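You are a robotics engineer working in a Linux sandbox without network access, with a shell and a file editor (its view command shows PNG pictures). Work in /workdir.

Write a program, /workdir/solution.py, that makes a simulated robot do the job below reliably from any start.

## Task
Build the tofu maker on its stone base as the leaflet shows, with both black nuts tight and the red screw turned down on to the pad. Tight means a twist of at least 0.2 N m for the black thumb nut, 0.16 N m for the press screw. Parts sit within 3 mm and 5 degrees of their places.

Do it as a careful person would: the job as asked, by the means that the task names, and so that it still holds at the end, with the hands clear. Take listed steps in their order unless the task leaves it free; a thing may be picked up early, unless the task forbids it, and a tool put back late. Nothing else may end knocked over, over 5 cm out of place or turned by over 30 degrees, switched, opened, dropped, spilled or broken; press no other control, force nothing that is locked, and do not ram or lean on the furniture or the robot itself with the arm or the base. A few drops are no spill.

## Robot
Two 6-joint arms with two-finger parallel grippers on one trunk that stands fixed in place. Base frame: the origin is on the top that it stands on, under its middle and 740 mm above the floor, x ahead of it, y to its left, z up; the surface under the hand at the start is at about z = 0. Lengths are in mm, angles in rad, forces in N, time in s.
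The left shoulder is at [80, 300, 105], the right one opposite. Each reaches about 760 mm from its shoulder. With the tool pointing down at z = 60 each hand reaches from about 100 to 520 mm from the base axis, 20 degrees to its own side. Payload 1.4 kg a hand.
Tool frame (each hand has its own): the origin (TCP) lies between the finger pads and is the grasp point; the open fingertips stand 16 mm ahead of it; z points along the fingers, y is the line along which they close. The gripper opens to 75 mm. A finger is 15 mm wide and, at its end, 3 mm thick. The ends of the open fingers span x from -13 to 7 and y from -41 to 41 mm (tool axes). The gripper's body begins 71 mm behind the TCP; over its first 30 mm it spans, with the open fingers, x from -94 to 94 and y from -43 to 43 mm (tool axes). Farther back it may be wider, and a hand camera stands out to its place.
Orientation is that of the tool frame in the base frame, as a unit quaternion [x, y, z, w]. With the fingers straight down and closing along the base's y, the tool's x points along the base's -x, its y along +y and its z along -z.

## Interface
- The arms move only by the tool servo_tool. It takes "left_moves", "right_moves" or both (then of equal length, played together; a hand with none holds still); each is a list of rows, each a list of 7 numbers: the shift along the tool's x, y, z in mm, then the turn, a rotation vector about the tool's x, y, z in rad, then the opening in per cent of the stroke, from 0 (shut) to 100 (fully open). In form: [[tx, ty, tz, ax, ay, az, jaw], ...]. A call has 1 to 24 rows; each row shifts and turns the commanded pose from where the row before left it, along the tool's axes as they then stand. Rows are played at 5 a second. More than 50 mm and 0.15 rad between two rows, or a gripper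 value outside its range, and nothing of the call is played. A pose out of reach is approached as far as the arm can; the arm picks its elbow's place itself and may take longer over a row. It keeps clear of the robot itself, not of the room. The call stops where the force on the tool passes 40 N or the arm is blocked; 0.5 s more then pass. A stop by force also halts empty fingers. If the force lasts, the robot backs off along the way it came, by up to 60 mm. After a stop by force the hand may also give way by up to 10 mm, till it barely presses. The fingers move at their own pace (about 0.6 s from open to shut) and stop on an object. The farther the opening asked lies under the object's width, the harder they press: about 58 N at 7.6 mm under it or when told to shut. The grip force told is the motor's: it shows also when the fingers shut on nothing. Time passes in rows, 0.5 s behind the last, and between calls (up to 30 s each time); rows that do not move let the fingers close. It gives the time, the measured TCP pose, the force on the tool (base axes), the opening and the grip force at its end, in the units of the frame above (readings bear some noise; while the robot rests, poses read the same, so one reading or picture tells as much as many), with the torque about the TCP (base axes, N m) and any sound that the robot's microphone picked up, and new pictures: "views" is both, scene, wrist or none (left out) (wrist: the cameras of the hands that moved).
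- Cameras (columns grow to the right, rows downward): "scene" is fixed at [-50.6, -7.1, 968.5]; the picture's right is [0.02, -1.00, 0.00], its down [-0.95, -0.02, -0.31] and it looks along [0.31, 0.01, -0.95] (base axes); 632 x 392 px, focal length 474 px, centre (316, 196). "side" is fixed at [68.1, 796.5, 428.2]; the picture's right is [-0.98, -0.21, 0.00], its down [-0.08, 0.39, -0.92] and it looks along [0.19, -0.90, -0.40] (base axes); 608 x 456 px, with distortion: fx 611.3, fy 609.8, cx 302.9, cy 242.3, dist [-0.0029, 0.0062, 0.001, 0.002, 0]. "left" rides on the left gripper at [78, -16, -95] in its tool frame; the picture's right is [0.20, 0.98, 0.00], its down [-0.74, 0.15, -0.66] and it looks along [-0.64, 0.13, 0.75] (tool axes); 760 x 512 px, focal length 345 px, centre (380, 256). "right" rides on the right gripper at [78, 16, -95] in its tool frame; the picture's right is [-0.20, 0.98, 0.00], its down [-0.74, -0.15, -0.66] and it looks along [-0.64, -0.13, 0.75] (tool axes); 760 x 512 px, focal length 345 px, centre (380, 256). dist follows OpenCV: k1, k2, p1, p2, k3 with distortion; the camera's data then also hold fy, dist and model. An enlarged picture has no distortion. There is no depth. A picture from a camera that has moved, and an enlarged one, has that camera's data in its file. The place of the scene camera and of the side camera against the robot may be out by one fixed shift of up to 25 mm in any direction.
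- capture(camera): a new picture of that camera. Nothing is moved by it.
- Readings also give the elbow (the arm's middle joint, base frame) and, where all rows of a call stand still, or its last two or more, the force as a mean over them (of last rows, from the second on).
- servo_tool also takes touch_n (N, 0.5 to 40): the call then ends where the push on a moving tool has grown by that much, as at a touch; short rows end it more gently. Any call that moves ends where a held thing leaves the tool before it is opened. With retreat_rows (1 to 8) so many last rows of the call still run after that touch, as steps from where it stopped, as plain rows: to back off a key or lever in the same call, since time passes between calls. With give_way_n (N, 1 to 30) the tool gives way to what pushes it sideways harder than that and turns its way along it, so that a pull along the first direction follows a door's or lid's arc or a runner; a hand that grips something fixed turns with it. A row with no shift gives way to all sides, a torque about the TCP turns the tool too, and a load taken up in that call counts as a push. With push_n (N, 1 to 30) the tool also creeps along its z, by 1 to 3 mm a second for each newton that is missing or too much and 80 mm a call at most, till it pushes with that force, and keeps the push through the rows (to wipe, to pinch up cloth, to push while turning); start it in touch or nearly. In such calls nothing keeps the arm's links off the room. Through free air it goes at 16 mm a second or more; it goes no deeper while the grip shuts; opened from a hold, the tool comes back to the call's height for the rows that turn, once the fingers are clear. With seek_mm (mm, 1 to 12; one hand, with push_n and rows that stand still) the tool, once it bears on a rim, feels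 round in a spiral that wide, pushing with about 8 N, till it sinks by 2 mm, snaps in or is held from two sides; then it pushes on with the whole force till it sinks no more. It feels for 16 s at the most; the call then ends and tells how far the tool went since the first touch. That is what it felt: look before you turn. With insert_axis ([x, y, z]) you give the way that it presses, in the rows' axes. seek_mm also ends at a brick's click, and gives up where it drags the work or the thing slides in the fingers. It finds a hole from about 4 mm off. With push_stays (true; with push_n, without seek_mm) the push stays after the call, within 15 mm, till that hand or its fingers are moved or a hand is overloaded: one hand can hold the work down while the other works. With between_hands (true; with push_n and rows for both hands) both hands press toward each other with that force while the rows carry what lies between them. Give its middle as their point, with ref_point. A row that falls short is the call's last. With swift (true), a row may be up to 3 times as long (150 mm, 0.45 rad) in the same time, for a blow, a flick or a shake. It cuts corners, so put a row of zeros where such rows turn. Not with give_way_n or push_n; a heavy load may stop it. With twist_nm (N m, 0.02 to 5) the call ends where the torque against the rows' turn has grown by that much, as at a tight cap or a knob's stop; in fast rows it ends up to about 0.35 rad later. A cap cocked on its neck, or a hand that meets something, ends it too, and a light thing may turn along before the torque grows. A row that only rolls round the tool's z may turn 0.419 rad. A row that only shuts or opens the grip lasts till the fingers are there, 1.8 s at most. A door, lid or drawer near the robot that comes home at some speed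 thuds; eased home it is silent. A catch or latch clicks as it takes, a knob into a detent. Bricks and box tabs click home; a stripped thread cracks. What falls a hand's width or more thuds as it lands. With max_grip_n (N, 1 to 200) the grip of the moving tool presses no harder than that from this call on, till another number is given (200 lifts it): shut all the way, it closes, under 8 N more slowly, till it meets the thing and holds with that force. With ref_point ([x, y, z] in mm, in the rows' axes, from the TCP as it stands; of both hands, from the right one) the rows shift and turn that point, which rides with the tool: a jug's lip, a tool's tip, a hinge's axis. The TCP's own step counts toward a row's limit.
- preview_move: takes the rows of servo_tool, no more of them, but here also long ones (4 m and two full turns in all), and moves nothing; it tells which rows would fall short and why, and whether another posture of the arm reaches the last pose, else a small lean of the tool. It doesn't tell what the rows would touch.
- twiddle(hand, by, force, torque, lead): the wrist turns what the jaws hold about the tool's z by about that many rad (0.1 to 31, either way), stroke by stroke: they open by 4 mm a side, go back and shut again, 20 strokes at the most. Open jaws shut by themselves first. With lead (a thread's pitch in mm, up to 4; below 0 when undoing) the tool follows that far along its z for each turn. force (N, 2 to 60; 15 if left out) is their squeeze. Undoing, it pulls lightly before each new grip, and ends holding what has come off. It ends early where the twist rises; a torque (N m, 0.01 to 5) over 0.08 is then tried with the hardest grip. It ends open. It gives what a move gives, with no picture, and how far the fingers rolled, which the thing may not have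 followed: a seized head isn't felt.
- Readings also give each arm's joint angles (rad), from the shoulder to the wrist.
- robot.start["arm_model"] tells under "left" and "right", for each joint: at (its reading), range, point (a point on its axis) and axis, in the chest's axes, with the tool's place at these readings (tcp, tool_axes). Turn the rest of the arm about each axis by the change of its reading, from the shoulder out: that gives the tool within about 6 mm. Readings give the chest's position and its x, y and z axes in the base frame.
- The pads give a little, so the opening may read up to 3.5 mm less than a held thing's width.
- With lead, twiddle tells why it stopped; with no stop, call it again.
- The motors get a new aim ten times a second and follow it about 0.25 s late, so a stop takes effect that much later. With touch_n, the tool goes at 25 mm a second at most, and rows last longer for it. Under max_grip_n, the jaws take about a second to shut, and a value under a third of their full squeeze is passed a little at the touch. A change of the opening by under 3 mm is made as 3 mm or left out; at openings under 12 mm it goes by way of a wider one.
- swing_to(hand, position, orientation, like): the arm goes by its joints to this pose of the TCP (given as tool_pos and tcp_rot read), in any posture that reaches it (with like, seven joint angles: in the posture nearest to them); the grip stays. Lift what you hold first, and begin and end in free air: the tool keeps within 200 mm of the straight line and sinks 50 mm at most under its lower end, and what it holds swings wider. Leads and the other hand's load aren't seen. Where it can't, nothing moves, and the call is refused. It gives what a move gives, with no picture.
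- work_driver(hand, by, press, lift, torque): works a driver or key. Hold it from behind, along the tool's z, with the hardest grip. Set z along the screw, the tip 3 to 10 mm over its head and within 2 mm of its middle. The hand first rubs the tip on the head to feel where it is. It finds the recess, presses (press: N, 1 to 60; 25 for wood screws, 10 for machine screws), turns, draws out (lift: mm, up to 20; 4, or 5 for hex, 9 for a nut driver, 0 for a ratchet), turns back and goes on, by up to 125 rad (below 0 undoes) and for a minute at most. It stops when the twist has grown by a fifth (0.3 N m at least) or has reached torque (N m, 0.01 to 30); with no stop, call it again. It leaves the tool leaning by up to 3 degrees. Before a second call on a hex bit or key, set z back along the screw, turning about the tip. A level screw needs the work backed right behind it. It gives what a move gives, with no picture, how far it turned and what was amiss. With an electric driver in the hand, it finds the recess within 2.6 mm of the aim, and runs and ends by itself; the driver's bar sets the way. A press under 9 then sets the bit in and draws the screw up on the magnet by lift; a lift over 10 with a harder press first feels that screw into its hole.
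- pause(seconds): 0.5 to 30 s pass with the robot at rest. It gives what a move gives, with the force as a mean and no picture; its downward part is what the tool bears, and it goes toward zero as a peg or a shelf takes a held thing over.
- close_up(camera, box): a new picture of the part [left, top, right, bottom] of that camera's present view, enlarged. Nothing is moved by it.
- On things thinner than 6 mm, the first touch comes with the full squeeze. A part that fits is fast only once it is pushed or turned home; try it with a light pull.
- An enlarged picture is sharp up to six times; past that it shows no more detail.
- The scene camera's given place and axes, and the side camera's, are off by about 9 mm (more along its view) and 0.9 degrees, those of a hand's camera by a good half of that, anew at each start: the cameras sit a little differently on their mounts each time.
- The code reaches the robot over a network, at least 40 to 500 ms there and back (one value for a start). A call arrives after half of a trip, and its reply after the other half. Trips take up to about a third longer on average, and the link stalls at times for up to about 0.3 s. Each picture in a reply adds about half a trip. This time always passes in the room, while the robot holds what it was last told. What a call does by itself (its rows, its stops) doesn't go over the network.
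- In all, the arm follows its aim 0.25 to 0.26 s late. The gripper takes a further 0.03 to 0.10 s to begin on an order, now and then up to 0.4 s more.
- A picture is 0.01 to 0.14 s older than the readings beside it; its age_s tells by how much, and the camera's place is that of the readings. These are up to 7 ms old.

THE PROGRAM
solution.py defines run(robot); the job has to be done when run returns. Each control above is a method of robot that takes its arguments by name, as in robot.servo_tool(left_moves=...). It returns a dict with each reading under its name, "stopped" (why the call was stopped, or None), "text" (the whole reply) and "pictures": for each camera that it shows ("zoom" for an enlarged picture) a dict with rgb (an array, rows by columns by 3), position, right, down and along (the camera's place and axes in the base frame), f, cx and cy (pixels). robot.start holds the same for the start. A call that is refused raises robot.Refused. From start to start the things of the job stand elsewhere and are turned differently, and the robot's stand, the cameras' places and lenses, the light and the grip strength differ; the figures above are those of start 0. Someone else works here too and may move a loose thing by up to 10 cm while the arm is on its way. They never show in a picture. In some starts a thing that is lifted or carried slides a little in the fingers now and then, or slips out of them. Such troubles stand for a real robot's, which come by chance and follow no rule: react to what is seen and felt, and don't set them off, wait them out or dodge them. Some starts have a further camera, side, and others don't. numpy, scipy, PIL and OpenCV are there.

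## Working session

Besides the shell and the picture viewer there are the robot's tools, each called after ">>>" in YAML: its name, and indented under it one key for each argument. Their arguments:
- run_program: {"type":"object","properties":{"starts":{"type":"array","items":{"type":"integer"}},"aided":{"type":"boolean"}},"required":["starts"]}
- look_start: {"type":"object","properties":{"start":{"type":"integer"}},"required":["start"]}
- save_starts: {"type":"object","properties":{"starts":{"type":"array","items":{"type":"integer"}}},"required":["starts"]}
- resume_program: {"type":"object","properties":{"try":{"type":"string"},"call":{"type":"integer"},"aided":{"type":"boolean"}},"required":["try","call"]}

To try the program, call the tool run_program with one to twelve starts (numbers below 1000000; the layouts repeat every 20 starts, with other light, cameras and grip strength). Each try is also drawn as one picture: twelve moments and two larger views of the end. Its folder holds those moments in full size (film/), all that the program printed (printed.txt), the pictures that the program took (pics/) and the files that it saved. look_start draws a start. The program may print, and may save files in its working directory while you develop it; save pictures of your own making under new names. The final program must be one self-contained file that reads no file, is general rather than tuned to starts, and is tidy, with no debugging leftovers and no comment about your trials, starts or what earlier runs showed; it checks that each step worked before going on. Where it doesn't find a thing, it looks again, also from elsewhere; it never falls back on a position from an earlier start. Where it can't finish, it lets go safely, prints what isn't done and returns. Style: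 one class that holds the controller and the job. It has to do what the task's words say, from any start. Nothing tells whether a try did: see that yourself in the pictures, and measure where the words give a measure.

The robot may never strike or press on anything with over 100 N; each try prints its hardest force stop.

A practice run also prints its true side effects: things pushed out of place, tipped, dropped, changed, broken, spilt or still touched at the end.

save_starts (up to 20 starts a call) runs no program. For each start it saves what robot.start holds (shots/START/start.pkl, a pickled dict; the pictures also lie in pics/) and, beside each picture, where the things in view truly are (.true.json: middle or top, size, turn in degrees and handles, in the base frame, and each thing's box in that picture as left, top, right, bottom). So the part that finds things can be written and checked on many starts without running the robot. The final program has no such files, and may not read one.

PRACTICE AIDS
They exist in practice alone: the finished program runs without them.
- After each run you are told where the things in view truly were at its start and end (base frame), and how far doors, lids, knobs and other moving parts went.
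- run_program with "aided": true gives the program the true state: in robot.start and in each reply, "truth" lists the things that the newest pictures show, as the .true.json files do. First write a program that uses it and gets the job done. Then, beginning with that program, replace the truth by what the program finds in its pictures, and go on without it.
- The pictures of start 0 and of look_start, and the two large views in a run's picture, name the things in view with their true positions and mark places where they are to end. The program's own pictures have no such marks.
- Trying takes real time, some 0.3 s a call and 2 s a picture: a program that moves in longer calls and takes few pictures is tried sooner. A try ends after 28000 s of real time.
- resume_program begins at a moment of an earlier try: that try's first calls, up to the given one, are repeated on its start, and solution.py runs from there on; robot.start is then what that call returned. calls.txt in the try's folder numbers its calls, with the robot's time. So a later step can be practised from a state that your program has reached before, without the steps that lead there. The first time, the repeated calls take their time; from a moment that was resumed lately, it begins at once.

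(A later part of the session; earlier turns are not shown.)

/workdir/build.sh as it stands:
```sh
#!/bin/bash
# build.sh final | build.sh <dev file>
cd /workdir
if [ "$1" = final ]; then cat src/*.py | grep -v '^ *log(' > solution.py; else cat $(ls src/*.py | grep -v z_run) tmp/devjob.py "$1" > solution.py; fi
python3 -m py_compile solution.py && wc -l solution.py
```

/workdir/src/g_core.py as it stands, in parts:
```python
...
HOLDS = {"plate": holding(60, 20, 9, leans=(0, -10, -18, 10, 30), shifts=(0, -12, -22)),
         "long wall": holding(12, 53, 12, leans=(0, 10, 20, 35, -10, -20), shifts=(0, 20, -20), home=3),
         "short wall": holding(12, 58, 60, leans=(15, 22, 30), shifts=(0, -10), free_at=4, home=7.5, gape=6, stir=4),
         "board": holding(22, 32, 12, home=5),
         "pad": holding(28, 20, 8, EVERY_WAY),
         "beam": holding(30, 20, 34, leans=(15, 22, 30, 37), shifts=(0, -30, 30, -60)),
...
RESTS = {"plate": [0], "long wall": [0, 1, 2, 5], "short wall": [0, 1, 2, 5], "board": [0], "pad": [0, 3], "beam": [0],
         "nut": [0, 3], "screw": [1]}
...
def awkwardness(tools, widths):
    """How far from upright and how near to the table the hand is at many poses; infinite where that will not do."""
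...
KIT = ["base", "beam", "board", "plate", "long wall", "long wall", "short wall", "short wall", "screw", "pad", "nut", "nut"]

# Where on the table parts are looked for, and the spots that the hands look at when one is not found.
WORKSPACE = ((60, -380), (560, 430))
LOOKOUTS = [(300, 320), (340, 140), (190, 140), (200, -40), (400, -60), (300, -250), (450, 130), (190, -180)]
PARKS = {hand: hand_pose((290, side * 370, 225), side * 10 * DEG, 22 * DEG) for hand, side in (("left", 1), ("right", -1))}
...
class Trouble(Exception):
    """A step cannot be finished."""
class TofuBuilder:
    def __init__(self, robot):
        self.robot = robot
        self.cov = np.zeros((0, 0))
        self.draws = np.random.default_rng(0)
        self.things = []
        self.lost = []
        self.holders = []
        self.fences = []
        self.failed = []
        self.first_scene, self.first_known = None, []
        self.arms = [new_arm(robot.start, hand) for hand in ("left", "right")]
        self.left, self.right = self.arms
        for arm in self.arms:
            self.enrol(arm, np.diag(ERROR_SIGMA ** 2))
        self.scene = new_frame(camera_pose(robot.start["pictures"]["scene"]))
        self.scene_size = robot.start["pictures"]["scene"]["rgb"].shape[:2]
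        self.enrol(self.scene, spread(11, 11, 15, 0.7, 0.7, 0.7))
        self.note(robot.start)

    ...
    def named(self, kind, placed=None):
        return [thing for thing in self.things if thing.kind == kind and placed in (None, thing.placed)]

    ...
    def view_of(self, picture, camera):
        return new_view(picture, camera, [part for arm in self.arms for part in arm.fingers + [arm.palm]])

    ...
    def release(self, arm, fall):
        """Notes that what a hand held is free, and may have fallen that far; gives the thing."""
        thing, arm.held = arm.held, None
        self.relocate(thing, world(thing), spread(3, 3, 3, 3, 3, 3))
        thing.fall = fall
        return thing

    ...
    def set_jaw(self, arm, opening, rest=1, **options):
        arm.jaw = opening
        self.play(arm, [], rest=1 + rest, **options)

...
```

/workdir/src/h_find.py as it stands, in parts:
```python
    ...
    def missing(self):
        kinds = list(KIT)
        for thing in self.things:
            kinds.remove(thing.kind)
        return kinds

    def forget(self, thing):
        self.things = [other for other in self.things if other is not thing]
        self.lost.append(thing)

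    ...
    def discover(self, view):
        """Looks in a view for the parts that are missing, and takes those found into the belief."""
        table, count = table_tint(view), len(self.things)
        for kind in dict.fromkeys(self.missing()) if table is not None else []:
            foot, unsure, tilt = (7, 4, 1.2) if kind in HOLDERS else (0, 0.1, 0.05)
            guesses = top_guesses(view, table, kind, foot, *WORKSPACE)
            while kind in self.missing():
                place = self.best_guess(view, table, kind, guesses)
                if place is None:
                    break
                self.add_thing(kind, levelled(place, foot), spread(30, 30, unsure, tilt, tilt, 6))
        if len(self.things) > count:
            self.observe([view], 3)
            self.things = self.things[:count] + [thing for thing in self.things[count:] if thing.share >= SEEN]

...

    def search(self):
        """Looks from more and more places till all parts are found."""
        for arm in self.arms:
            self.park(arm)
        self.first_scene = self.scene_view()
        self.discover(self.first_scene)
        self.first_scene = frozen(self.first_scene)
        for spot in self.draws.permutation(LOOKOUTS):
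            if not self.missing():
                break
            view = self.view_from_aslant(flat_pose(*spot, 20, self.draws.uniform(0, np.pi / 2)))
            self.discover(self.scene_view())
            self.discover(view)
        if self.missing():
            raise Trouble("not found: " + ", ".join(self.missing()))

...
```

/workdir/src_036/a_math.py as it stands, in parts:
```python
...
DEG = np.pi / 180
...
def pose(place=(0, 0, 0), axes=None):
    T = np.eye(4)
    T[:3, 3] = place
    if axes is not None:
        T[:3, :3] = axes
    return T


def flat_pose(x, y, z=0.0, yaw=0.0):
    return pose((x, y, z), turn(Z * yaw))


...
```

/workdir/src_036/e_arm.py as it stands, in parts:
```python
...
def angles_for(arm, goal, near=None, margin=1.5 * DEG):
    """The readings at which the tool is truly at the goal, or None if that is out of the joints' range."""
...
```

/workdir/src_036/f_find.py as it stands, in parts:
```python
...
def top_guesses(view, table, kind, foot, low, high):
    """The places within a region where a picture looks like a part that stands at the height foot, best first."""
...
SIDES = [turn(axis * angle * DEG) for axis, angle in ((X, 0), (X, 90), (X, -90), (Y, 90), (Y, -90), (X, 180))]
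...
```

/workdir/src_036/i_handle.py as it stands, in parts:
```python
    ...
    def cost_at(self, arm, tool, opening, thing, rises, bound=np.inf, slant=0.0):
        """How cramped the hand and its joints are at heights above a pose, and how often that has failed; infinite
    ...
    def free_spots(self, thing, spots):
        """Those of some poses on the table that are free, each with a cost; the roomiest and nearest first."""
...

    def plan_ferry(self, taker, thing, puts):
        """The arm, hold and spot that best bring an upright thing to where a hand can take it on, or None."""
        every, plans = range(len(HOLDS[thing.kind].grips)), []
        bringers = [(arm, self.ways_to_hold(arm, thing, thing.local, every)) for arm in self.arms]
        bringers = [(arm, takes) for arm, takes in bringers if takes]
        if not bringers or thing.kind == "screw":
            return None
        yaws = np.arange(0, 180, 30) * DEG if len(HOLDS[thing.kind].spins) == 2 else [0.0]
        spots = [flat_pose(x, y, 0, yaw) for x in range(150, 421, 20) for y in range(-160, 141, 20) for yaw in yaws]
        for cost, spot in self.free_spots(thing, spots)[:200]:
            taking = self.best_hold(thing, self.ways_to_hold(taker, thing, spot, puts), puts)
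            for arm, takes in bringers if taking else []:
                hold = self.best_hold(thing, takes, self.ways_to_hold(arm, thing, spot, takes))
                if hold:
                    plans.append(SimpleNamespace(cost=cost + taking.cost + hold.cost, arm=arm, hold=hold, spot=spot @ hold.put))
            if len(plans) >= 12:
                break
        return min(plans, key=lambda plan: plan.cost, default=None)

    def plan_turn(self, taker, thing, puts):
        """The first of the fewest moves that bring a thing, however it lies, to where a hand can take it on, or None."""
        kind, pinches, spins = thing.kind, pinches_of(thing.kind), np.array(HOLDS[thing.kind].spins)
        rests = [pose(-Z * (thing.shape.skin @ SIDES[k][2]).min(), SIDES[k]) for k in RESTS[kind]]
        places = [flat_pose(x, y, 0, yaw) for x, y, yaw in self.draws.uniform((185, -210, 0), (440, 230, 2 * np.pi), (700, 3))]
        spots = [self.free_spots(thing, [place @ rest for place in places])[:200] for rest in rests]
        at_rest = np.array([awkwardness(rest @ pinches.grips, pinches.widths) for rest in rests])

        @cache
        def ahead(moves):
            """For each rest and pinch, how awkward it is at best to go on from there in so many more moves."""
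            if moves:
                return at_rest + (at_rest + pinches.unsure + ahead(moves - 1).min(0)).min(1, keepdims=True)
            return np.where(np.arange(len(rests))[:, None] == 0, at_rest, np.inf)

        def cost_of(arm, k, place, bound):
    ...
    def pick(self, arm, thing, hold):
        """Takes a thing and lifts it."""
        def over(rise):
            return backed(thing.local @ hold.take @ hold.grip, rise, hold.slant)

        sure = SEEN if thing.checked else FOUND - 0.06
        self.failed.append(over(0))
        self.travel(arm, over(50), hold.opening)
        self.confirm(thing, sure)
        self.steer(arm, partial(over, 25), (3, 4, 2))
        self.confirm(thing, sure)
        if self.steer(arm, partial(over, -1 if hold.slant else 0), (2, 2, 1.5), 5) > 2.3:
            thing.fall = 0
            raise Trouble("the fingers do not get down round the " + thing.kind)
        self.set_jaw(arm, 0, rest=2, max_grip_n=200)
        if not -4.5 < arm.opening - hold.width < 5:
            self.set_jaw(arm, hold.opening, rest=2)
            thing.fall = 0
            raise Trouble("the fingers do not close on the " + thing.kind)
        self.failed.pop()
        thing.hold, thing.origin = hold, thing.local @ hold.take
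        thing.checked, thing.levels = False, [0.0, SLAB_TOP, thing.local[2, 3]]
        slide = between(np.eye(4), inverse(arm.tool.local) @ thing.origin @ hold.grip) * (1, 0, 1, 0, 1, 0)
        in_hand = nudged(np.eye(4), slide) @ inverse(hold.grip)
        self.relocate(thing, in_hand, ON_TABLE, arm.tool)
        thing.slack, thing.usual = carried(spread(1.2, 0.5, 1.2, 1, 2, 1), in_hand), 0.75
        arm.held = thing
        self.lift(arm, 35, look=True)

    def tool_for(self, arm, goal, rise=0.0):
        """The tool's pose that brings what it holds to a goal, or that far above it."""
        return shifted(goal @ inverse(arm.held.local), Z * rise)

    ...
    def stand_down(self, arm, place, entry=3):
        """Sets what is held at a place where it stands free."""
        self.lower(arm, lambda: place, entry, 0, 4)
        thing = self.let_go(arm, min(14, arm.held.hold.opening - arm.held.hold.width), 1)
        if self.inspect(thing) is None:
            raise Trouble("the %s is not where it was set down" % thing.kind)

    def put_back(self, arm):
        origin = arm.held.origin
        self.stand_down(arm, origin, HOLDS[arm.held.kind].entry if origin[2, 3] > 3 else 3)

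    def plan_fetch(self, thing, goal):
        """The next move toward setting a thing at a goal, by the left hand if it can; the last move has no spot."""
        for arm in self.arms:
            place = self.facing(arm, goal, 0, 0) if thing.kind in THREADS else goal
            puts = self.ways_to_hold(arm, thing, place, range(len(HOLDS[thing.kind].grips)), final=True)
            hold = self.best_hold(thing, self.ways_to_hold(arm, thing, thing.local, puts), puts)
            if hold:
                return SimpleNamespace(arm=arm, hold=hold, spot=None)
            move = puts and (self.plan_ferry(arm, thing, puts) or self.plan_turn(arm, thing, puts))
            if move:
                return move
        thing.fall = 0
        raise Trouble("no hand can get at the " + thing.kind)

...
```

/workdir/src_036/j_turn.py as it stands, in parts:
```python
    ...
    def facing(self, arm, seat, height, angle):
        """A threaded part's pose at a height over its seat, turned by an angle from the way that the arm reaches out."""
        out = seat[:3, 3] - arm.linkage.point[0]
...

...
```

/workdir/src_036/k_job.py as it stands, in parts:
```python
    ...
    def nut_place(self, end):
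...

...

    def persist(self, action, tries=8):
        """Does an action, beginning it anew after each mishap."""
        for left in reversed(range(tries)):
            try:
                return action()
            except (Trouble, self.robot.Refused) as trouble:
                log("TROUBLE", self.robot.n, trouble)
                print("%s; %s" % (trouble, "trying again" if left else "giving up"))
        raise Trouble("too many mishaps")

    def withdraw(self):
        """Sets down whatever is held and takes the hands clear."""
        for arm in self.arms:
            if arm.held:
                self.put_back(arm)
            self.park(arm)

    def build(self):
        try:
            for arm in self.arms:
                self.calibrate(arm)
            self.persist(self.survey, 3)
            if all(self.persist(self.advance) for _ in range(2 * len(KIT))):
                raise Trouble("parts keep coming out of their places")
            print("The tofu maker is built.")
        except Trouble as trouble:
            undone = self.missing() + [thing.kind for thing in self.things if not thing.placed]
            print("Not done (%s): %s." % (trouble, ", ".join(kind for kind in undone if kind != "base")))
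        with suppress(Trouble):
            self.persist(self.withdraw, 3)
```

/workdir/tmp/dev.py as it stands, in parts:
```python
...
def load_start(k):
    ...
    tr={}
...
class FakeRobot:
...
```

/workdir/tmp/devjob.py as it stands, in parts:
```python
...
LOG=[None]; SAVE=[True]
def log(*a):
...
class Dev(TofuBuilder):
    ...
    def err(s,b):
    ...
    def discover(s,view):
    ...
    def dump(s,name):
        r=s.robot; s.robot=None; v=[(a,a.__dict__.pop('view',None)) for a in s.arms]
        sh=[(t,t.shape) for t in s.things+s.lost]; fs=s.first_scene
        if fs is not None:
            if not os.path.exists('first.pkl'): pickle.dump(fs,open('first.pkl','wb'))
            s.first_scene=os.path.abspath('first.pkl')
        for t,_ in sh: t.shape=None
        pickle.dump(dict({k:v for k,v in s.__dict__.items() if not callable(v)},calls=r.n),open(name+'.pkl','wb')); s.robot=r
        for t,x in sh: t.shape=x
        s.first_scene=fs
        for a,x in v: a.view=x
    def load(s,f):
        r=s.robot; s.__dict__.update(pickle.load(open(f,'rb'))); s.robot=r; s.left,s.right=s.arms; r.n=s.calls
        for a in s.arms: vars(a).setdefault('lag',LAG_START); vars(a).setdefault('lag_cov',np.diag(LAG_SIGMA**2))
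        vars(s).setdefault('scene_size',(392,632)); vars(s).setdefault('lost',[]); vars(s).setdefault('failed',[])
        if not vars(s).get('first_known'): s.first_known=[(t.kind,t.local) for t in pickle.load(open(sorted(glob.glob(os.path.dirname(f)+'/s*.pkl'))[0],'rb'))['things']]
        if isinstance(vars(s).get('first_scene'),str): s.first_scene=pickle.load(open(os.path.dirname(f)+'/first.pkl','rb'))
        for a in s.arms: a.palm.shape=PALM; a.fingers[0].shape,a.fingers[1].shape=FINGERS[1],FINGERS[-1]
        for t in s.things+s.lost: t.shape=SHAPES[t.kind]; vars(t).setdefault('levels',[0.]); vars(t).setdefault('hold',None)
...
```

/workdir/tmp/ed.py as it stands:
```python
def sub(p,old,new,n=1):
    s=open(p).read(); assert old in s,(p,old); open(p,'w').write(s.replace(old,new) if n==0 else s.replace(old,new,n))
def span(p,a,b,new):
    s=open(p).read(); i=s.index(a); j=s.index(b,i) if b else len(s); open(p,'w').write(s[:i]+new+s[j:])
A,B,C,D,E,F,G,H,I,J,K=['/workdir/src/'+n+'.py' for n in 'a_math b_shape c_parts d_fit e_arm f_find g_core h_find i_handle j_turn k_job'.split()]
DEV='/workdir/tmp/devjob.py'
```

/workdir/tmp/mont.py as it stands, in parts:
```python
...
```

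```bash
cd /workdir && cat > tmp/e1.py <<'EOF'
import sys; sys.path.insert(0,'/workdir/tmp')
from ed import *
sub(G,'''# Where on the table parts are looked for, and the spots that the hands look at when one is not found.
WORKSPACE = ((60, -380), (560, 430))
''','''# Where parts are looked for, where the base is, and the spots that the hands look at when one is not found.
WORKSPACE, SURROUNDINGS = ((60, -380), (560, 430)), ((60, -500), (800, 550))
''')
sub(H,'''top_guesses(view, table, kind, foot, *WORKSPACE)''','''top_guesses(view, table, kind, foot, *(SURROUNDINGS if kind == "base" else WORKSPACE))''')
sub(H,'''        for spot in self.draws.permutation(LOOKOUTS):
            if not self.missing():
                break
''','''        for spot in self.draws.permutation(LOOKOUTS):
            if self.named("base") and not all(self.reaches(self.nut_place(end)) for end in (1, -1)):
                raise Trouble("the base stands beyond the hands' reach")
            if not self.missing():
                break
''')
sub(H,'''    def search(self):
''','''    def reaches(self, seat):
        """Tells whether the left hand could hold a nut on a seat."""
        place = self.facing(self.left, seat, 0, 0)
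        return any(angles_for(self.left, place @ grip) is not None for _, grip in HOLDS["nut"].grips)

    def search(self):
''')
span(K,'    def persist(','    def withdraw','''    def persist(self, action, tries=8):
        """Does an action, beginning it anew after each mishap."""
        for _ in range(tries - 1):
            try:
                return action()
            except self.mishaps as trouble:
                log("TROUBLE", self.robot.n, trouble)
                print("%s; trying again" % trouble)
        return action()

''')
sub(K,'except Trouble as trouble:\n            undone','except self.mishaps as trouble:\n            undone')
sub(K,'with suppress(Trouble):\n            self.persist(self.withdraw, 3)','with suppress(*self.mishaps):\n            self.persist(self.withdraw, 4)')
sub(G,'''        self.robot = robot
''','''        self.robot = robot
        self.mishaps = (Trouble, robot.Refused)
''')
sub(DEV,"s.robot=r; s.left,s.right=s.arms;","s.robot=r; s.mishaps=(Trouble,r.Refused); s.left,s.right=s.arms;")
sub(DEV,"if not callable(v)}","if not callable(v) and k!='mishaps'}")
sub(I,'''    def plan_ferry(''','''    def random_spots(self, thing, axes):
        """Free poses on the table, drawn at random, that differ from these axes by a turn about the upright."""
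        rest = pose(-Z * (thing.shape.skin @ axes[2]).min(), axes)
        places = self.draws.uniform((185, -210, 0, 0), (440, 230, 0, 2 * np.pi), (700, 4))
        return self.free_spots(thing, [flat_pose(*place) @ rest for place in places])[:200]

    def plan_ferry(''')
span(I,'        rests = [pose(-Z * (thing.shape.skin','        @cache\n        def ahead','''        rests = [pose(-Z * (thing.shape.skin @ SIDES[k][2]).min(), SIDES[k]) for k in RESTS[kind]]
        spots = [self.random_spots(thing, rest[:3, :3]) for rest in rests]
        at_rest = np.array([awkwardness(rest @ pinches.grips, pinches.widths) for rest in rests])

''')
span(I,'    def put_back(','    def plan_fetch','''    def put_back(self, arm):
        """Sets what is held down where it was taken or, once that has failed, on a free spot of the table."""
        thing, place = arm.held, arm.held.origin
        if thing.returning:
            place = next((spot for _, spot in self.random_spots(thing, place[:3, :3])
                          if self.cost_at(arm, self.tool_for(arm, spot), thing.hold.opening, thing, (2, 25, 50)) < 9), place)
        thing.returning = True
        self.stand_down(arm, place, HOLDS[thing.kind].entry if place[2, 3] > 3 else 3)

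''')
sub(I,"thing.hold, thing.origin = hold, thing.local @ hold.take","thing.hold, thing.origin, thing.returning = hold, thing.local @ hold.take, False")
EOF
python3 tmp/e1.py && grep -h -B3 -A1 "approached as far" runs/0{29,32,34}_*/log.txt | cut -c1-330 | head -40
```

```text
LEAD 2 [212.3 386.   68.2] [-0.  0. -1.] 0.74 129 0.18
#785 left at [187.6 381.6 246.7] miss [-2.4 -1.3  0.8  0.3 -0.   0.6] F [ 0.  -1.3 -1.9]
#786 left at [156.  341.9 245.7] miss [ 1.5  1.1  1.8 -0.  -0.4  0.1] F [-2.9  0.   1.8]
  #787 TEXT ["left hand out of reach, approached as far as the arm can: row 4 (row 4: the arm can't take that pose from this posture; short by 4.0 mm and 0.035 rad)"]
FOLLOW screw [300. 320.  10.] [0. 0. 1.]
--
#250 right at [ 96.7 -93.6 225.6] miss [-1.4  1.5 -0.2 -0.4 -0.   0.4] F [ 2.1 -0.1 -0.1]
  #251 t=604.2 cpu0.5 seen B64(1 1 -0) Bm57(1 1 -0) Bd75(0 0 0) L52(1 -0 0) L48(1 0 0) Pd78(1 0 -0) N75(2 -0 -0) P70(0 0 -0) S82(2 -1 -0 tilt90)
#251 right at [ 92.4 -92.4  56.4] miss [ 0.9  0.   0.1  0.4 -0.2  0. ] F [ 0.2 -0.9  2.4]
  #252 TEXT ["right hand out of reach, approached as far as the arm can: row 2 (row 2: the arm would meet the robot's body; short by 5.0 mm and 0.0 rad)"]
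TROUBLE 252 the right arm was stopped: out of reach
--
#254 right at [ 95.8 -91.4 162.1] miss [-0.9 -2.6 -2.3 -1.  -0.1  0.1] F [ 2.   0.  -3.6]
  #255 t=613.1 cpu0.4 seen B61(1 1 -0) Bm58(1 1 -0) Bd76(0 0 0) L54(1 -0 0) L53(1 0 0) Pd77(1 0 -0) N76(2 -0 -0) P69(0 0 -0) S81(2 -1 -0 tilt90)
#255 right at [ 93.9 -94.1  55.3] miss [ 0.8  0.   4.5  0.2 -0.2  0. ] F [0.2 0.  1.2]
  #256 TEXT ["right hand out of reach, approached as far as the arm can: row 2 (row 2: the arm would meet the robot's body; short by 7.0 mm and 0.0 rad)"]
TROUBLE 256 the right arm was stopped: out of reach
--
#296 right at [100.2 -89.7 227.3] miss [-1.6  1.4 -0.2 -0.3  0.2  0.1] F [ 2.  -0.3 -0.2]
  #297 t=709.2 cpu0.5 seen B63(2 1 -0) Bm64(2 1 -0) Bd80(0 -0 0) L50(1 -0 0) L52(1 1 -0) Pd77(1 0 -0) N77(2 -0 -0) P68(1 0 0) S82(2 -1 -0 tilt90)
#297 right at [ 97.1 -87.9  57. ] miss [ 0.4 -0.6  0.7  0.3  0.1  0.1] F [-0.3  0.4  2.4]
  #298 TEXT ["right hand out of reach, approached as far as the arm can: row 2 (row 2: the arm would meet the robot's body; short by 5.0 mm and 0.0 rad)"]
TROUBLE 298 the right arm was stopped: out of reach
--
#300 right at [ 97.6 -88.7 137.8] miss [ 0.6 -1.5 -3.2 -0.7 -0.3  0. ] F [1.3 1.5 3.1]
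  #301 t=718.6 cpu0.7 seen B62(2 1 -0) Bm62(2 1 -0) Bd83(0 0 0) L56(1 -0 0) L41! Pd79(1 0 -0) N77(2 -0 -0) P63(1 0 0) S81(2 -1 -0 tilt90)
#301 right at [ 98.9 -90.3  58.9] miss [-0.3  0.2  0.5  0.  -0.1  0.2] F [ 0.7 -0.7  1.6]
  #302 TEXT ["right hand out of reach, approached as far as the arm can: row 3 (row 3: the arm would meet the robot's body; short by 6.0 mm and 0.0 rad)"]
TROUBLE 302 the right arm was stopped: out of reach
--
#320 right at [ 99.5 -81.5 223.1] miss [0.6 1.6 1.6 0.  0.3 0.2] F [1.8 0.2 0.4]
  #321 t=779.5 cpu0.5 seen B65(2 1 -1) Bm63(2 2 -0) Bd78(0 -0 0) L56(1 -0 0) L49(1 1 -0) Pd79(1 0 -0) N77(2 -0 -0) P60(1 0 0) S81(1 -1 -0 tilt90)
#321 right at [ 99.4 -82.6  58.8] miss [0.2 2.2 1.5 0.5 0.2 0.5] F [ 2.  -1.4  0.7]
  #322 TEXT ["right hand out of reach, approached as far as the arm can: row 2 (row 2: the arm would meet the robot's body; short by 4.0 mm and 0.0 rad)"]
TROUBLE 322 the right arm was stopped: out of reach
```

```bash
cd /workdir && cat > tmp/t9.py <<'EOF'
from dev import *
SAVE[0]=False; LOG[0]=open('/dev/null','w')
for k in sys.argv[1:]:
    st=load_start(k); s=Dev(FakeRobot(st)); p=st['pictures']['scene']
    big=dict(p,rgb=cv2.resize(p['rgb'],None,fx=2,fy=2,interpolation=cv2.INTER_CUBIC),f=2*p['f'],cx=2*p['cx'],cy=2*p['cy'])
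    t0=time.time(); s.missing=lambda:[] if s.named('base') else ['base']; s.discover(s.view_of(big,s.scene))
    b=s.named('base')
    print(k,b and (b[0].local[:2,3].round().tolist(),s.err(b[0]),round(b[0].share,2),[s.reaches(s.nut_place(e)) for e in (1,-1)]),'%.1fs'%(time.time()-t0))
EOF
cd tmp && OMP_NUM_THREADS=1 python3 t9.py 19 39 59 79 99 119 1019 0 1 2 3 4 5 6 7 8 9 10 11 12 13 14 15 16 17 18 100 101 102 103
```

```text
19 ([643.0, 266.0], '(29 -17 -0)', np.float64(0.63), [True, False]) 1.3s
39 ([618.0, 272.0], '(4 -11 -0)', np.float64(0.6), [False, True]) 1.2s
59 ([617.0, 294.0], '(3 11 -0)', np.float64(0.64), [False, True]) 1.3s
79 ([623.0, 298.0], '(9 15 -0)', np.float64(0.6), [True, False]) 1.3s
99 ([642.0, 287.0], '(28 4 -0)', np.float64(0.64), [True, False]) 1.2s
119 ([595.0, 285.0], '(-19 2 -0)', np.float64(0.63), [False, True]) 1.1s
1019 ([614.0, 287.0], '(0 4 -0)', np.float64(0.7), [False, True]) 1.2s
0 ([343.0, 147.0], '(-2 4 -0)', np.float64(0.66), [True, True]) 1.1s
1 ([317.0, 119.0], '(-14 -7 -0)', np.float64(0.59), [True, True]) 1.2s
2 ([322.0, 117.0], '(-12 -17 -0)', np.float64(0.61), [True, True]) 1.2s
3 ([339.0, 152.0], '(6 21 -0)', np.float64(0.73), [True, True]) 1.2s
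4 ([345.0, 107.0], '(4 -25 -0)', np.float64(0.61), [True, True]) 1.1s
5 ([323.0, 120.0], '(-6 -11 -0)', np.float64(0.66), [True, True]) 1.2s
6 ([340.0, 163.0], '(1 22 -0)', np.float64(0.7), [True, True]) 1.1s
7 ([348.0, 143.0], '(16 15 -0)', np.float64(0.64), [True, True]) 1.2s
8 ([321.0, 127.0], '(-11 -18 -0)', np.float64(0.58), [True, True]) 1.2s
9 ([332.0, 135.0], '(-6 -17 -0)', np.float64(0.7), [True, True]) 1.2s
10 ([357.0, 108.0], '(8 -22 -0)', np.float64(0.68), [True, True]) 1.3s
11 ([328.0, 160.0], '(-11 11 -0)', np.float64(0.66), [True, True]) 1.0s
12 ([344.0, 136.0], '(8 -14 -0)', np.float64(0.58), [True, True]) 1.2s
13 ([360.0, 137.0], '(19 -14 -0)', np.float64(0.63), [True, True]) 1.1s
14 ([353.0, 122.0], '(4 -16 -0)', np.float64(0.7), [True, True]) 1.1s
15 ([339.0, 107.0], '(5 -30 -0)', np.float64(0.61), [True, True]) 1.1s
16 ([337.0, 145.0], '(7 17 -0)', np.float64(0.64), [True, True]) 1.1s
17 ([322.0, 129.0], '(-16 -1 -0)', np.float64(0.66), [True, True]) 1.1s
18 ([326.0, 137.0], '(-9 0 -0)', np.float64(0.63), [True, True]) 1.2s
100 ([351.0, 137.0], '(6 -6 -0)', np.float64(0.66), [True, True]) 1.2s
101 ([315.0, 140.0], '(-16 14 -0)', np.float64(0.68), [True, True]) 1.2s
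102 ([334.0, 141.0], '(0 7 -0)', np.float64(0.68), [True, True]) 1.2s
103 ([312.0, 121.0], '(-21 -10 -0)', np.float64(0.68), [True, True]) 1.2s
```

```bash
cd /workdir && cat > tmp/drop3.py <<'EOF'
class Drop(Dev):
    def plan(s,seed,p):
        s.rng=np.random.default_rng(seed); s.todo=[k for k in KIT[1:] if s.rng.uniform()<p.get(k,0.25)]; s.count=None
    def pick(s,arm,thing,hold):
        s.count=None
        r=super().pick(arm,thing,hold)
        if thing.kind in s.todo and hasattr(hold,'put') and s.rng.uniform()<(0.9 if arm is s.left else 0.3) and getattr(s,'spared',None) is not thing:
            s.todo.remove(thing.kind); s.count=int(s.rng.choice([0,1,1,2,2,3])); s.spared=thing
        return r
    def play(s,arm,aims,*a,**k):
        if arm.held and s.count is not None and len(aims)>2:
            s.count-=1
            if s.count<0:
                s.count=None; super().play(arm,aims[:int(s.rng.integers(1,len(aims)))])
                t=s.release(arm,0); s.set_jaw(arm,min(75,arm.opening+14),rest=3); s.forget(t)
                log('DROP',t.kind,t.local[:3,3]); print('DROP',t.kind,t.local[:3,3].round().astype(int).tolist(),end=' ')
                raise Trouble('.')
        return super().play(arm,aims,*a,**k)
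    def recover(s,thing):
        super().recover(thing); print(' found',thing.local[:3,3].round().astype(int).tolist(),int(np.arccos(thing.local[2,2])/DEG),s.err(thing))
def run(robot):
    s=Drop(robot); s.plan(int(abs(robot.start['left_tool_pos'][0]*10+robot.start['right_tool_pos'][2]*1000)),{})
    try: s.build()
    except Exception as e: traceback.print_exc(file=LOG[0]); print('CRASH',s.robot.n,repr(e))
    log('END',s.robot.n,s.robot.last['t'],time.process_time())
EOF
./build.sh tmp/drop3.py
```

```text
2541 solution.py
```

>>> run_program:
  starts: [19,216,202,11,12,14,17,8]
  aided: true

```text
start 19: the program ran to its end; ended at 21 s after 16 calls; force stops 0; side effects: none; picture: runs/042_start19/film.png
truly, at the start (base frame, mm): tofu maker base middle [614.0, 283.0, 88.0], turned -179.0 degrees; drain plate middle [418.0, 320.0, 6.0], turned -180.0 degrees; long mould wall middle [237.0, 298.0, 40.0], turned -99.0 degrees; short mould wall middle [324.0, 284.0, 40.0], turned -99.0 degrees; long mould wall middle [193.0, 305.0, 40.0], turned -99.0 degrees; short mould wall middle [280.0, 291.0, 40.0], turned -99.0 degrees; pressing board middle [606.0, 430.0, 20.0], turned -177.0 degrees; pressure pad middle [418.0, 397.0, 8.0], turned 163.0 degrees; cross beam middle [518.0, 181.0, 10.0], turned -178.0 degrees; black thumb nut middle [456.0, 121.0, 8.0], turned -163.0 degrees; black thumb nut middle [452.0, 252.0, 8.0], turned -164.0 degrees; press screw middle [789.0, 267.0, 41.0], turned 180.0 degrees; drying rack middle [259.0, 294.0, 10.0], turned -99.0 degrees; tofu maker leaflet middle [477.0, -15.0, 133.0], turned 178.0 degrees; screw stand middle [789.0, 267.0, 16.0], turned 180.0 degrees
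truly, at the end (base frame, mm): tofu maker base middle [614.0, 283.0, 88.0], turned -179.0 degrees; drain plate middle [418.0, 320.0, 6.0], turned -180.0 degrees; long mould wall middle [237.0, 298.0, 40.0], turned -99.0 degrees; short mould wall middle [324.0, 284.0, 40.0], turned -99.0 degrees; long mould wall middle [193.0, 305.0, 40.0], turned -99.0 degrees; short mould wall middle [280.0, 291.0, 40.0], turned -99.0 degrees; pressing board middle [606.0, 430.0, 20.0], turned -177.0 degrees; pressure pad middle [418.0, 397.0, 8.0], turned 163.0 degrees; cross beam middle [518.0, 181.0, 10.0], turned -178.0 degrees; black thumb nut middle [456.0, 121.0, 8.0], turned -163.0 degrees; black thumb nut middle [452.0, 252.0, 8.0], turned -164.0 degrees; press screw middle [789.0, 267.0, 41.0], turned 180.0 degrees; drying rack middle [259.0, 294.0, 10.0], turned -99.0 degrees; tofu maker leaflet middle [477.0, -15.0, 133.0], turned 178.0 degrees
the base stands beyond the hands' reach; trying again
the base stands beyond the hands' reach; trying again
Not done (the base stands beyond the hands' reach): board, long wall, long wall, screw, beam, plate, short wall, short wall, pad, nut, nut.

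start 216: the program ran to its end; ended at 991 s after 484 calls; force stops 0; side effects: none; picture: runs/042_start216/film.png
truly, at the start (base frame, mm): tofu maker base middle [330.0, 128.0, 88.0], turned -92.0 degrees; drain plate middle [254.0, -85.0, 6.0], turned -79.0 degrees; long mould wall middle [250.0, -268.0, 40.0], turned -6.0 degrees; short mould wall middle [259.0, -181.0, 40.0], turned -6.0 degrees; long mould wall middle [246.0, -312.0, 40.0], turned -6.0 degrees; short mould wall middle [255.0, -225.0, 40.0], turned -6.0 degrees; pressing board middle [173.0, 159.0, 20.0], turned -94.0 degrees; pressure pad middle [160.0, -11.0, 8.0], turned -64.0 degrees; cross beam middle [434.0, 147.0, 10.0], turned -89.0 degrees; black thumb nut middle [411.0, -47.0, 8.0], turned -78.0 degrees; black thumb nut middle [368.0, -145.0, 8.0], turned -110.0 degrees; press screw middle [172.0, 280.0, 41.0], turned -82.0 degrees; drying rack middle [253.0, -247.0, 10.0], turned -6.0 degrees; green leaf glass middle [305.0, 460.0, 38.0], turned -90.0 degrees; screw stand middle [172.0, 280.0, 16.0], turned -82.0 degrees; amber tea flask middle [210.0, 460.0, 33.0], turned -90.0 degrees
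truly, at the end (base frame, mm): tofu maker base middle [330.0, 128.0, 88.0], turned -92.0 degrees; drain plate middle [330.0, 128.0, 38.0], turned 88.0 degrees; long mould wall middle [293.0, 129.0, 62.0], turned 88.0 degrees; short mould wall middle [195.0, -74.0, 6.0], turned 57.0 degrees; long mould wall middle [367.0, 126.0, 62.0], turned 88.0 degrees; short mould wall middle [255.0, -225.0, 40.0], turned -5.0 degrees; pressing board middle [173.0, 159.0, 20.0], turned -94.0 degrees; pressure pad middle [159.0, -11.0, 8.0], turned -65.0 degrees; cross beam middle [434.0, 147.0, 10.0], turned -89.0 degrees; black thumb nut middle [411.0, -47.0, 8.0], turned -78.0 degrees; black thumb nut middle [368.0, -145.0, 8.0], turned -110.0 degrees; press screw middle [172.0, 280.0, 41.0], turned -82.0 degrees; green leaf glass middle [305.0, 460.0, 38.0], turned -90.0 degrees; amber tea flask middle [210.0, 460.0, 33.0], turned -90.0 degrees; drying rack middle [252.0, -247.0, 10.0], turned -5.0 degrees; screw stand middle [172.0, 280.0, 16.0], turned -82.0 degrees
DROP long wall [253, -269, 76] .; trying again
 found [254, -269, 10] 0 (2 0 0)
DROP short wall [209, 1, 184] .; trying again
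 found [217, 34, 6] 74 (2 -1 0 tilt74)
the short wall does not go in; trying again
the fingers do not get down round the short wall; trying again
the fingers do not get down round the short wall; trying again
the right arm finds no clear way; trying again
the right arm finds no clear way; trying again
the right arm finds no clear way; trying again
Not done (the right arm finds no clear way): beam, board, short wall, screw, pad, nut, nut, short wall.

start 202: the program ran to its end; ended at 4221 s after 1732 calls; force stops 2, the hardest at 43 N; side effects: none; picture: runs/042_start202/film.png
truly, at the start (base frame, mm): tofu maker base middle [334.0, 134.0, 88.0], turned -97.0 degrees; drain plate middle [248.0, -87.0, 6.0], turned -92.0 degrees; long mould wall middle [237.0, -268.0, 40.0], turned -7.0 degrees; short mould wall middle [249.0, -181.0, 40.0], turned -7.0 degrees; long mould wall middle [232.0, -311.0, 40.0], turned -7.0 degrees; short mould wall middle [243.0, -224.0, 40.0], turned -7.0 degrees; pressing board middle [161.0, 127.0, 20.0], turned -105.0 degrees; pressure pad middle [147.0, -17.0, 8.0], turned -107.0 degrees; cross beam middle [447.0, 130.0, 10.0], turned -90.0 degrees; black thumb nut middle [425.0, -68.0, 8.0], turned -66.0 degrees; black thumb nut middle [312.0, -48.0, 8.0], turned -81.0 degrees; press screw middle [354.0, 335.0, 41.0], turned -100.0 degrees; screw stand middle [354.0, 335.0, 16.0], turned -100.0 degrees; drying rack middle [240.0, -246.0, 10.0], turned -7.0 degrees; green leaf glass middle [305.0, 460.0, 38.0], turned -90.0 degrees; amber tea flask middle [210.0, 460.0, 33.0], turned -90.0 degrees
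truly, at the end (base frame, mm): tofu maker base middle [334.0, 134.0, 88.0], turned -97.0 degrees; drain plate middle [334.0, 134.0, 38.0], turned -98.0 degrees; long mould wall middle [298.0, 139.0, 62.0], turned 82.0 degrees; short mould wall middle [140.0, -19.0, 49.0], turned 150.0 degrees; long mould wall middle [199.0, -16.0, 57.0], turned 153.0 degrees; short mould wall middle [243.0, -225.0, 40.0], turned -7.0 degrees; pressing board middle [161.0, 127.0, 20.0], turned -105.0 degrees; pressure pad middle [147.0, -17.0, 8.0], turned -107.0 degrees; cross beam middle [449.0, 130.0, 10.0], turned -90.0 degrees; black thumb nut middle [425.0, -68.0, 8.0], turned -66.0 degrees; black thumb nut middle [312.0, -48.0, 8.0], turned -81.0 degrees; press screw middle [354.0, 335.0, 41.0], turned -100.0 degrees; drying rack middle [240.0, -246.0, 10.0], turned -7.0 degrees; screw stand middle [354.0, 335.0, 16.0], turned -100.0 degrees; tofu maker leaflet middle [597.0, -67.0, 133.0], turned -89.0 degrees; amber tea flask middle [210.0, 460.0, 33.0], turned -90.0 degrees
DROP plate [243, -85, 108] .; trying again
 found [244, -80, 0] 0 (2 -1 0)
DROP short wall [342, 195, 180] .; trying again
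 found [353, 193, 59] 2 (1 -0 0 tilt3)
the short wall does not go in; trying again
 found [387, 123, 48] 110 (1 0 1 tilt111)
the long wall slipped out of the right hand; trying again
 found [217, -122, 51] 90 (1 -0 1 tilt90)
 found [150, -148, 52] 89 (1 -1 -0 tilt90)
the right arm was stopped: stopped in row 11 (right hand): the force on the tool passed its limit at 40 N (the readings are from after the stop); the commanded pose is now the measured one; trying again
the long wall does not go in; trying again
the long wall does not go in; trying again
 found [286, -104, 49] 90 (2 0 0 tilt90)
the right arm was stopped: stopped in row 11 (right hand): the force on the tool passed its limit at 43 N (the readings are from after the stop); the commanded pose is now the measured one; trying again
Not done (the long wall does not go in): beam, board, short wall, screw, pad, nut, nut, long wall, short wall.
the long wall does not go in; trying again
the long wall does not go in; trying again

start 11: the program ran to its end; ended at 2479 s after 877 calls; force stops 0; side effects: none; picture: runs/042_start11/film.png
truly, at the start (base frame, mm): tofu maker base middle [339.0, 149.0, 88.0], turned -89.0 degrees; drain plate middle [301.0, -72.0, 6.0], turned -82.0 degrees; long mould wall middle [279.0, -270.0, 40.0], turned 12.0 degrees; short mould wall middle [261.0, -184.0, 40.0], turned 12.0 degrees; long mould wall middle [288.0, -313.0, 40.0], turned 12.0 degrees; short mould wall middle [270.0, -227.0, 40.0], turned 12.0 degrees; pressing board middle [166.0, 137.0, 20.0], turned -115.0 degrees; pressure pad middle [154.0, -35.0, 8.0], turned -121.0 degrees; cross beam middle [448.0, 153.0, 10.0], turned -88.0 degrees; black thumb nut middle [449.0,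 -19.0, 8.0], turned -80.0 degrees; black thumb nut middle [404.0, -91.0, 8.0], turned -82.0 degrees; press screw middle [240.0, 328.0, 41.0], turned -83.0 degrees; drying rack middle [275.0, -249.0, 10.0], turned 12.0 degrees; screw stand middle [239.0, 328.0, 16.0], turned -83.0 degrees; green leaf glass middle [305.0, 460.0, 38.0], turned -90.0 degrees; amber tea flask middle [210.0, 460.0, 33.0], turned -90.0 degrees
truly, at the end (base frame, mm): tofu maker base middle [339.0, 149.0, 88.0], turned -89.0 degrees; drain plate middle [338.0, 148.0, 38.0], turned -89.0 degrees; long mould wall middle [301.0, 148.0, 62.0], turned 91.0 degrees; short mould wall middle [337.0, 210.0, 62.0], turned -179.0 degrees; long mould wall middle [375.0, 149.0, 62.0], turned 91.0 degrees; short mould wall middle [339.0, 87.0, 62.0], turned -179.0 degrees; pressing board middle [337.0, 149.0, 100.0], turned -89.0 degrees; pressure pad middle [337.0, 149.0, 120.0], turned 120.0 degrees; cross beam middle [339.0, 149.0, 152.0], turned -89.0 degrees; black thumb nut middle [341.0, 41.0, 170.0], turned 74.0 degrees; black thumb nut middle [337.0, 257.0, 170.0], turned 24.0 degrees; press screw middle [339.0, 149.0, 163.0], turned -104.0 degrees; green leaf glass middle [305.0, 460.0, 38.0], turned -90.0 degrees; screw stand middle [238.0, 328.0, 16.0], turned -83.0 degrees; amber tea flask middle [210.0, 460.0, 33.0], turned -90.0 degrees; drying rack middle [275.0, -249.0, 10.0], turned 12.0 degrees
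DROP plate [230, -20, 98] .; trying again
 found [230, -21, 0] 0 (1 1 0)
DROP pad [155, -36, 155] .; trying again
 found [154, 39, 0] 0 (-0 -1 -0)
DROP beam [340, 149, 174] .; trying again
 found [341, 149, 142] 0 (1 0 -0)
DROP nut [415, 144, 232] .; trying again
 found [408, -110, 0] 0 (2 1 0)
the nut is not found; trying again
the nut is not found; trying again
 found [336, -11, 12] 89 (1 0 5 tilt90)
The tofu maker is built.

start 12: the program ran to its end; ended at 2367 s after 1246 calls; force stops 0; side effects: none; picture: runs/042_start12/film.png
truly, at the start (base frame, mm): tofu maker base middle [336.0, 150.0, 88.0], turned -93.0 degrees; drain plate middle [280.0, -64.0, 6.0], turned -93.0 degrees; long mould wall middle [276.0, -262.0, 40.0], turned 4.0 degrees; short mould wall middle [270.0, -174.0, 40.0], turned 4.0 degrees; long mould wall middle [278.0, -306.0, 40.0], turned 4.0 degrees; short mould wall middle [273.0, -218.0, 40.0], turned 4.0 degrees; pressing board middle [189.0, 175.0, 20.0], turned -103.0 degrees; pressure pad middle [202.0, -107.0, 8.0], turned -92.0 degrees; cross beam middle [447.0, 130.0, 10.0], turned -90.0 degrees; black thumb nut middle [363.0, -57.0, 8.0], turned -64.0 degrees; black thumb nut middle [411.0, -91.0, 8.0], turned -90.0 degrees; press screw middle [164.0, 298.0, 41.0], turned -93.0 degrees; drying rack middle [274.0, -240.0, 10.0], turned 4.0 degrees; green leaf glass middle [305.0, 460.0, 38.0], turned -90.0 degrees; screw stand middle [164.0, 298.0, 16.0], turned -93.0 degrees; amber tea flask middle [210.0, 460.0, 33.0], turned -90.0 degrees
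truly, at the end (base frame, mm): tofu maker base middle [336.0, 150.0, 88.0], turned -93.0 degrees; drain plate middle [336.0, 150.0, 38.0], turned -93.0 degrees; long mould wall middle [299.0, 152.0, 62.0], turned -93.0 degrees; short mould wall middle [207.0, 15.0, 6.0], turned -54.0 degrees; long mould wall middle [372.0, 148.0, 62.0], turned 87.0 degrees; short mould wall middle [273.0, -218.0, 40.0], turned 4.0 degrees; pressing board middle [189.0, 175.0, 20.0], turned -103.0 degrees; pressure pad middle [202.0, -107.0, 8.0], turned -92.0 degrees; cross beam middle [447.0, 130.0, 10.0], turned -90.0 degrees; black thumb nut middle [363.0, -57.0, 8.0], turned -64.0 degrees; black thumb nut middle [411.0, -91.0, 8.0], turned -90.0 degrees; press screw middle [164.0, 298.0, 41.0], turned -93.0 degrees; drying rack middle [274.0, -240.0, 10.0], turned 4.0 degrees; screw stand middle [164.0, 298.0, 16.0], turned -93.0 degrees; tofu maker leaflet middle [577.0, -75.0, 133.0], turned -90.0 degrees
the short wall slipped out of the left hand; trying again
 found [208, -4, 0] 0 (2 0 -0)
DROP short wall [342, 211, 86] .; trying again
 found [342, 211, 92] 179 (3 0 0)
the fingers do not close on the short wall; trying again
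 found [226, -30, 6] 90 (1 0 -0 tilt90)
the short wall does not go in; trying again
the short wall does not go in; trying again
the short wall does not go in; trying again
no hand can get at the short wall; trying again
Not done (the short wall does not go in): beam, board, short wall, screw, pad, nut, nut, short wall.

start 14: the program ran to its end; ended at 2813 s after 1484 calls; force stops 0; side effects: none; picture: runs/042_start14/film.png
truly, at the start (base frame, mm): tofu maker base middle [349.0, 138.0, 88.0], turned -89.0 degrees; drain plate middle [277.0, -87.0, 6.0], turned -78.0 degrees; long mould wall middle [227.0, -272.0, 40.0], turned 1.0 degrees; short mould wall middle [225.0, -184.0, 40.0], turned 1.0 degrees; long mould wall middle [228.0, -316.0, 40.0], turned 1.0 degrees; short mould wall middle [226.0, -228.0, 40.0], turned 1.0 degrees; pressing board middle [218.0, 100.0, 20.0], turned -76.0 degrees; pressure pad middle [172.0, -87.0, 8.0], turned -97.0 degrees; cross beam middle [470.0, 136.0, 10.0], turned -96.0 degrees; black thumb nut middle [424.0, -79.0, 8.0], turned -117.0 degrees; black thumb nut middle [364.0, -28.0, 8.0], turned -96.0 degrees; press screw middle [196.0, 247.0, 41.0], turned -86.0 degrees; drying rack middle [227.0, -250.0, 10.0], turned 1.0 degrees; green leaf glass middle [305.0, 460.0, 38.0], turned -90.0 degrees; screw stand middle [196.0, 247.0, 16.0], turned -86.0 degrees; amber tea flask middle [210.0, 460.0, 33.0], turned -90.0 degrees
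truly, at the end (base frame, mm): tofu maker base middle [349.0, 138.0, 88.0], turned -89.0 degrees; drain plate middle [348.0, 137.0, 38.0], turned 91.0 degrees; long mould wall middle [312.0, 136.0, 62.0], turned -89.0 degrees; short mould wall middle [250.0, 77.0, 26.0], turned 101.0 degrees; long mould wall middle [385.0, 137.0, 62.0], turned 91.0 degrees; short mould wall middle [226.0, -228.0, 40.0], turned 1.0 degrees; pressing board middle [217.0, 101.0, 20.0], turned -76.0 degrees; pressure pad middle [172.0, -87.0, 8.0], turned -97.0 degrees; cross beam middle [470.0, 136.0, 10.0], turned -96.0 degrees; black thumb nut middle [424.0, -79.0, 8.0], turned -117.0 degrees; black thumb nut middle [364.0, -28.0, 8.0], turned -96.0 degrees; press screw middle [196.0, 247.0, 41.0], turned -86.0 degrees; green leaf glass middle [305.0, 460.0, 38.0], turned -90.0 degrees; amber tea flask middle [210.0, 460.0, 33.0], turned -90.0 degrees; screw stand middle [196.0, 247.0, 16.0], turned -86.0 degrees; drying rack middle [227.0, -250.0, 10.0], turned 1.0 degrees
DROP plate [234, -41, 121] .; trying again
 found [237, -35, 0] 0 (2 0 0)
DROP short wall [329, 137, 208] .; trying again
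 found [276, 84, 41] 85 (1 1 0 tilt86)
the short wall does not go in; trying again
 found [385, 139, 35] 29 (2 1 0 tilt30)
the short wall does not go in; trying again
the short wall does not go in; trying again
the short wall does not go in; trying again
the short wall does not go in; trying again
the short wall is not where it was set down; trying again
 found [271, 82, 4] 41 (2 1 0 tilt42)
no hand can get at the short wall; trying again
no hand can get at the short wall; trying again
Not done (no hand can get at the short wall): beam, board, short wall, screw, pad, nut, nut, short wall.

start 17: the program ran to its end; ended at 1821 s after 624 calls; force stops 0; side effects: none; picture: runs/042_start17/film.png
truly, at the start (base frame, mm): tofu maker base middle [338.0, 130.0, 88.0], turned -91.0 degrees; drain plate middle [200.0, -86.0, 6.0], turned -78.0 degrees; long mould wall middle [321.0, -268.0, 40.0], turned -13.0 degrees; short mould wall middle [341.0, -183.0, 40.0], turned -13.0 degrees; long mould wall middle [311.0, -311.0, 40.0], turned -13.0 degrees; short mould wall middle [331.0, -226.0, 40.0], turned -13.0 degrees; pressing board middle [184.0, 161.0, 20.0], turned -96.0 degrees; pressure pad middle [165.0, 20.0, 8.0], turned -95.0 degrees; cross beam middle [465.0, 55.0, 10.0], turned -93.0 degrees; black thumb nut middle [302.0, -85.0, 8.0], turned -89.0 degrees; black thumb nut middle [404.0, -39.0, 8.0], turned -61.0 degrees; press screw middle [237.0, 314.0, 41.0], turned -108.0 degrees; drying rack middle [326.0, -247.0, 10.0], turned -13.0 degrees; screw stand middle [237.0, 314.0, 16.0], turned -108.0 degrees; green leaf glass middle [305.0, 460.0, 38.0], turned -90.0 degrees; amber tea flask middle [210.0, 460.0, 33.0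], turned -90.0 degrees
truly, at the end (base frame, mm): tofu maker base middle [338.0, 130.0, 88.0], turned -91.0 degrees; drain plate middle [338.0, 129.0, 38.0], turned -91.0 degrees; long mould wall middle [301.0, 129.0, 62.0], turned 89.0 degrees; short mould wall middle [339.0, 190.0, 62.0], turned 179.0 degrees; long mould wall middle [376.0, 128.0, 62.0], turned 89.0 degrees; short mould wall middle [338.0, 68.0, 62.0], turned -1.0 degrees; pressing board middle [340.0, 127.0, 100.0], turned -91.0 degrees; pressure pad middle [165.0, 20.0, 8.0], turned -95.0 degrees; cross beam middle [465.0, 55.0, 10.0], turned -93.0 degrees; black thumb nut middle [302.0, -85.0, 8.0], turned -89.0 degrees; black thumb nut middle [404.0, -39.0, 8.0], turned -61.0 degrees; press screw middle [237.0, 314.0, 41.0], turned -108.0 degrees; green leaf glass middle [305.0, 460.0, 38.0], turned -90.0 degrees; screw stand middle [237.0, 314.0, 16.0], turned -108.0 degrees; amber tea flask middle [210.0, 460.0, 33.0], turned -90.0 degrees; drying rack middle [326.0, -248.0, 10.0], turned -13.0 degrees
DROP short wall [337, 67, 95] .; trying again
 found [337, 70, 44] 2 (1 -1 -0 tilt2)
DROP board [339, 129, 94] .; trying again
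 found [355, 143, 39] 173 (14 15 -81)
no hand can get at the board; trying again
 found [360, 132, 33] 168 (23 6 -87)
no hand can get at the board; trying again
the plate is not found; trying again
the plate is not found; trying again
the plate is not found; trying again
the plate is not found; trying again
Not done (the plate is not found): board, plate, beam, screw, pad, nut, nut.

start 8: the program ran to its end; ended at 479 s after 174 calls; force stops 0; side effects: none; picture: runs/042_start8/film.png
truly, at the start (base frame, mm): tofu maker base middle [332.0, 145.0, 88.0], turned -97.0 degrees; drain plate middle [187.0, -85.0, 6.0], turned -72.0 degrees; long mould wall middle [367.0, -253.0, 40.0], turned 3.0 degrees; short mould wall middle [363.0, -165.0, 40.0], turned 3.0 degrees; long mould wall middle [369.0, -297.0, 40.0], turned 3.0 degrees; short mould wall middle [365.0, -209.0, 40.0], turned 3.0 degrees; pressing board middle [194.0, 75.0, 20.0], turned -100.0 degrees; pressure pad middle [90.0, 27.0, 8.0], turned -67.0 degrees; cross beam middle [447.0, 130.0, 10.0], turned -90.0 degrees; black thumb nut middle [321.0, -47.0, 8.0], turned -72.0 degrees; black thumb nut middle [380.0, -84.0, 8.0], turned -56.0 degrees; press screw middle [402.0, 341.0, 41.0], turned -83.0 degrees; screw stand middle [402.0, 341.0, 16.0], turned -83.0 degrees; drying rack middle [366.0, -231.0, 10.0], turned 3.0 degrees; green leaf glass middle [305.0, 460.0, 38.0], turned -90.0 degrees; amber tea flask middle [210.0, 460.0, 33.0], turned -90.0 degrees
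truly, at the end (base frame, mm): tofu maker base middle [332.0, 145.0, 88.0], turned -97.0 degrees; drain plate middle [332.0, 145.0, 38.0], turned 84.0 degrees; long mould wall middle [193.0, -77.0, 6.0], turned -42.0 degrees; short mould wall middle [363.0, -165.0, 40.0], turned 3.0 degrees; long mould wall middle [369.0, -297.0, 40.0], turned 3.0 degrees; short mould wall middle [365.0, -209.0, 40.0], turned 3.0 degrees; pressing board middle [194.0, 75.0, 20.0], turned -100.0 degrees; pressure pad middle [90.0, 27.0, 8.0], turned -67.0 degrees; cross beam middle [447.0, 130.0, 10.0], turned -90.0 degrees; black thumb nut middle [321.0, -47.0, 8.0], turned -72.0 degrees; black thumb nut middle [380.0, -84.0, 8.0], turned -56.0 degrees; press screw middle [402.0, 341.0, 41.0], turned -83.0 degrees; green leaf glass middle [305.0, 460.0, 38.0], turned -90.0 degrees; amber tea flask middle [210.0, 460.0, 33.0], turned -90.0 degrees; screw stand middle [402.0, 341.0, 16.0], turned -83.0 degrees; drying rack middle [366.0, -231.0, 10.0], turned 3.0 degrees
DROP plate [335, 144, 145] .; trying again
 found [340, 140, 40] 14 (2 -1 0 tilt15)
the plate slipped out of the left hand; trying again
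 found [215, -109, 0] 0 (1 -0 -0)
DROP long wall [295, 149, 64] .; trying again
 found [282, 150, 50] 89 (2 -0 -0 tilt90)
the right arm was stopped: out of reach; trying again
the right arm was stopped: out of reach; trying again
the right arm was stopped: out of reach; trying again
the right arm was stopped: out of reach; trying again
the right arm was stopped: out of reach; trying again
the right arm was stopped: out of reach; trying again
Not done (the right arm was stopped: out of reach): beam, board, long wall, short wall, short wall, screw, pad, nut, nut, long wall.
```

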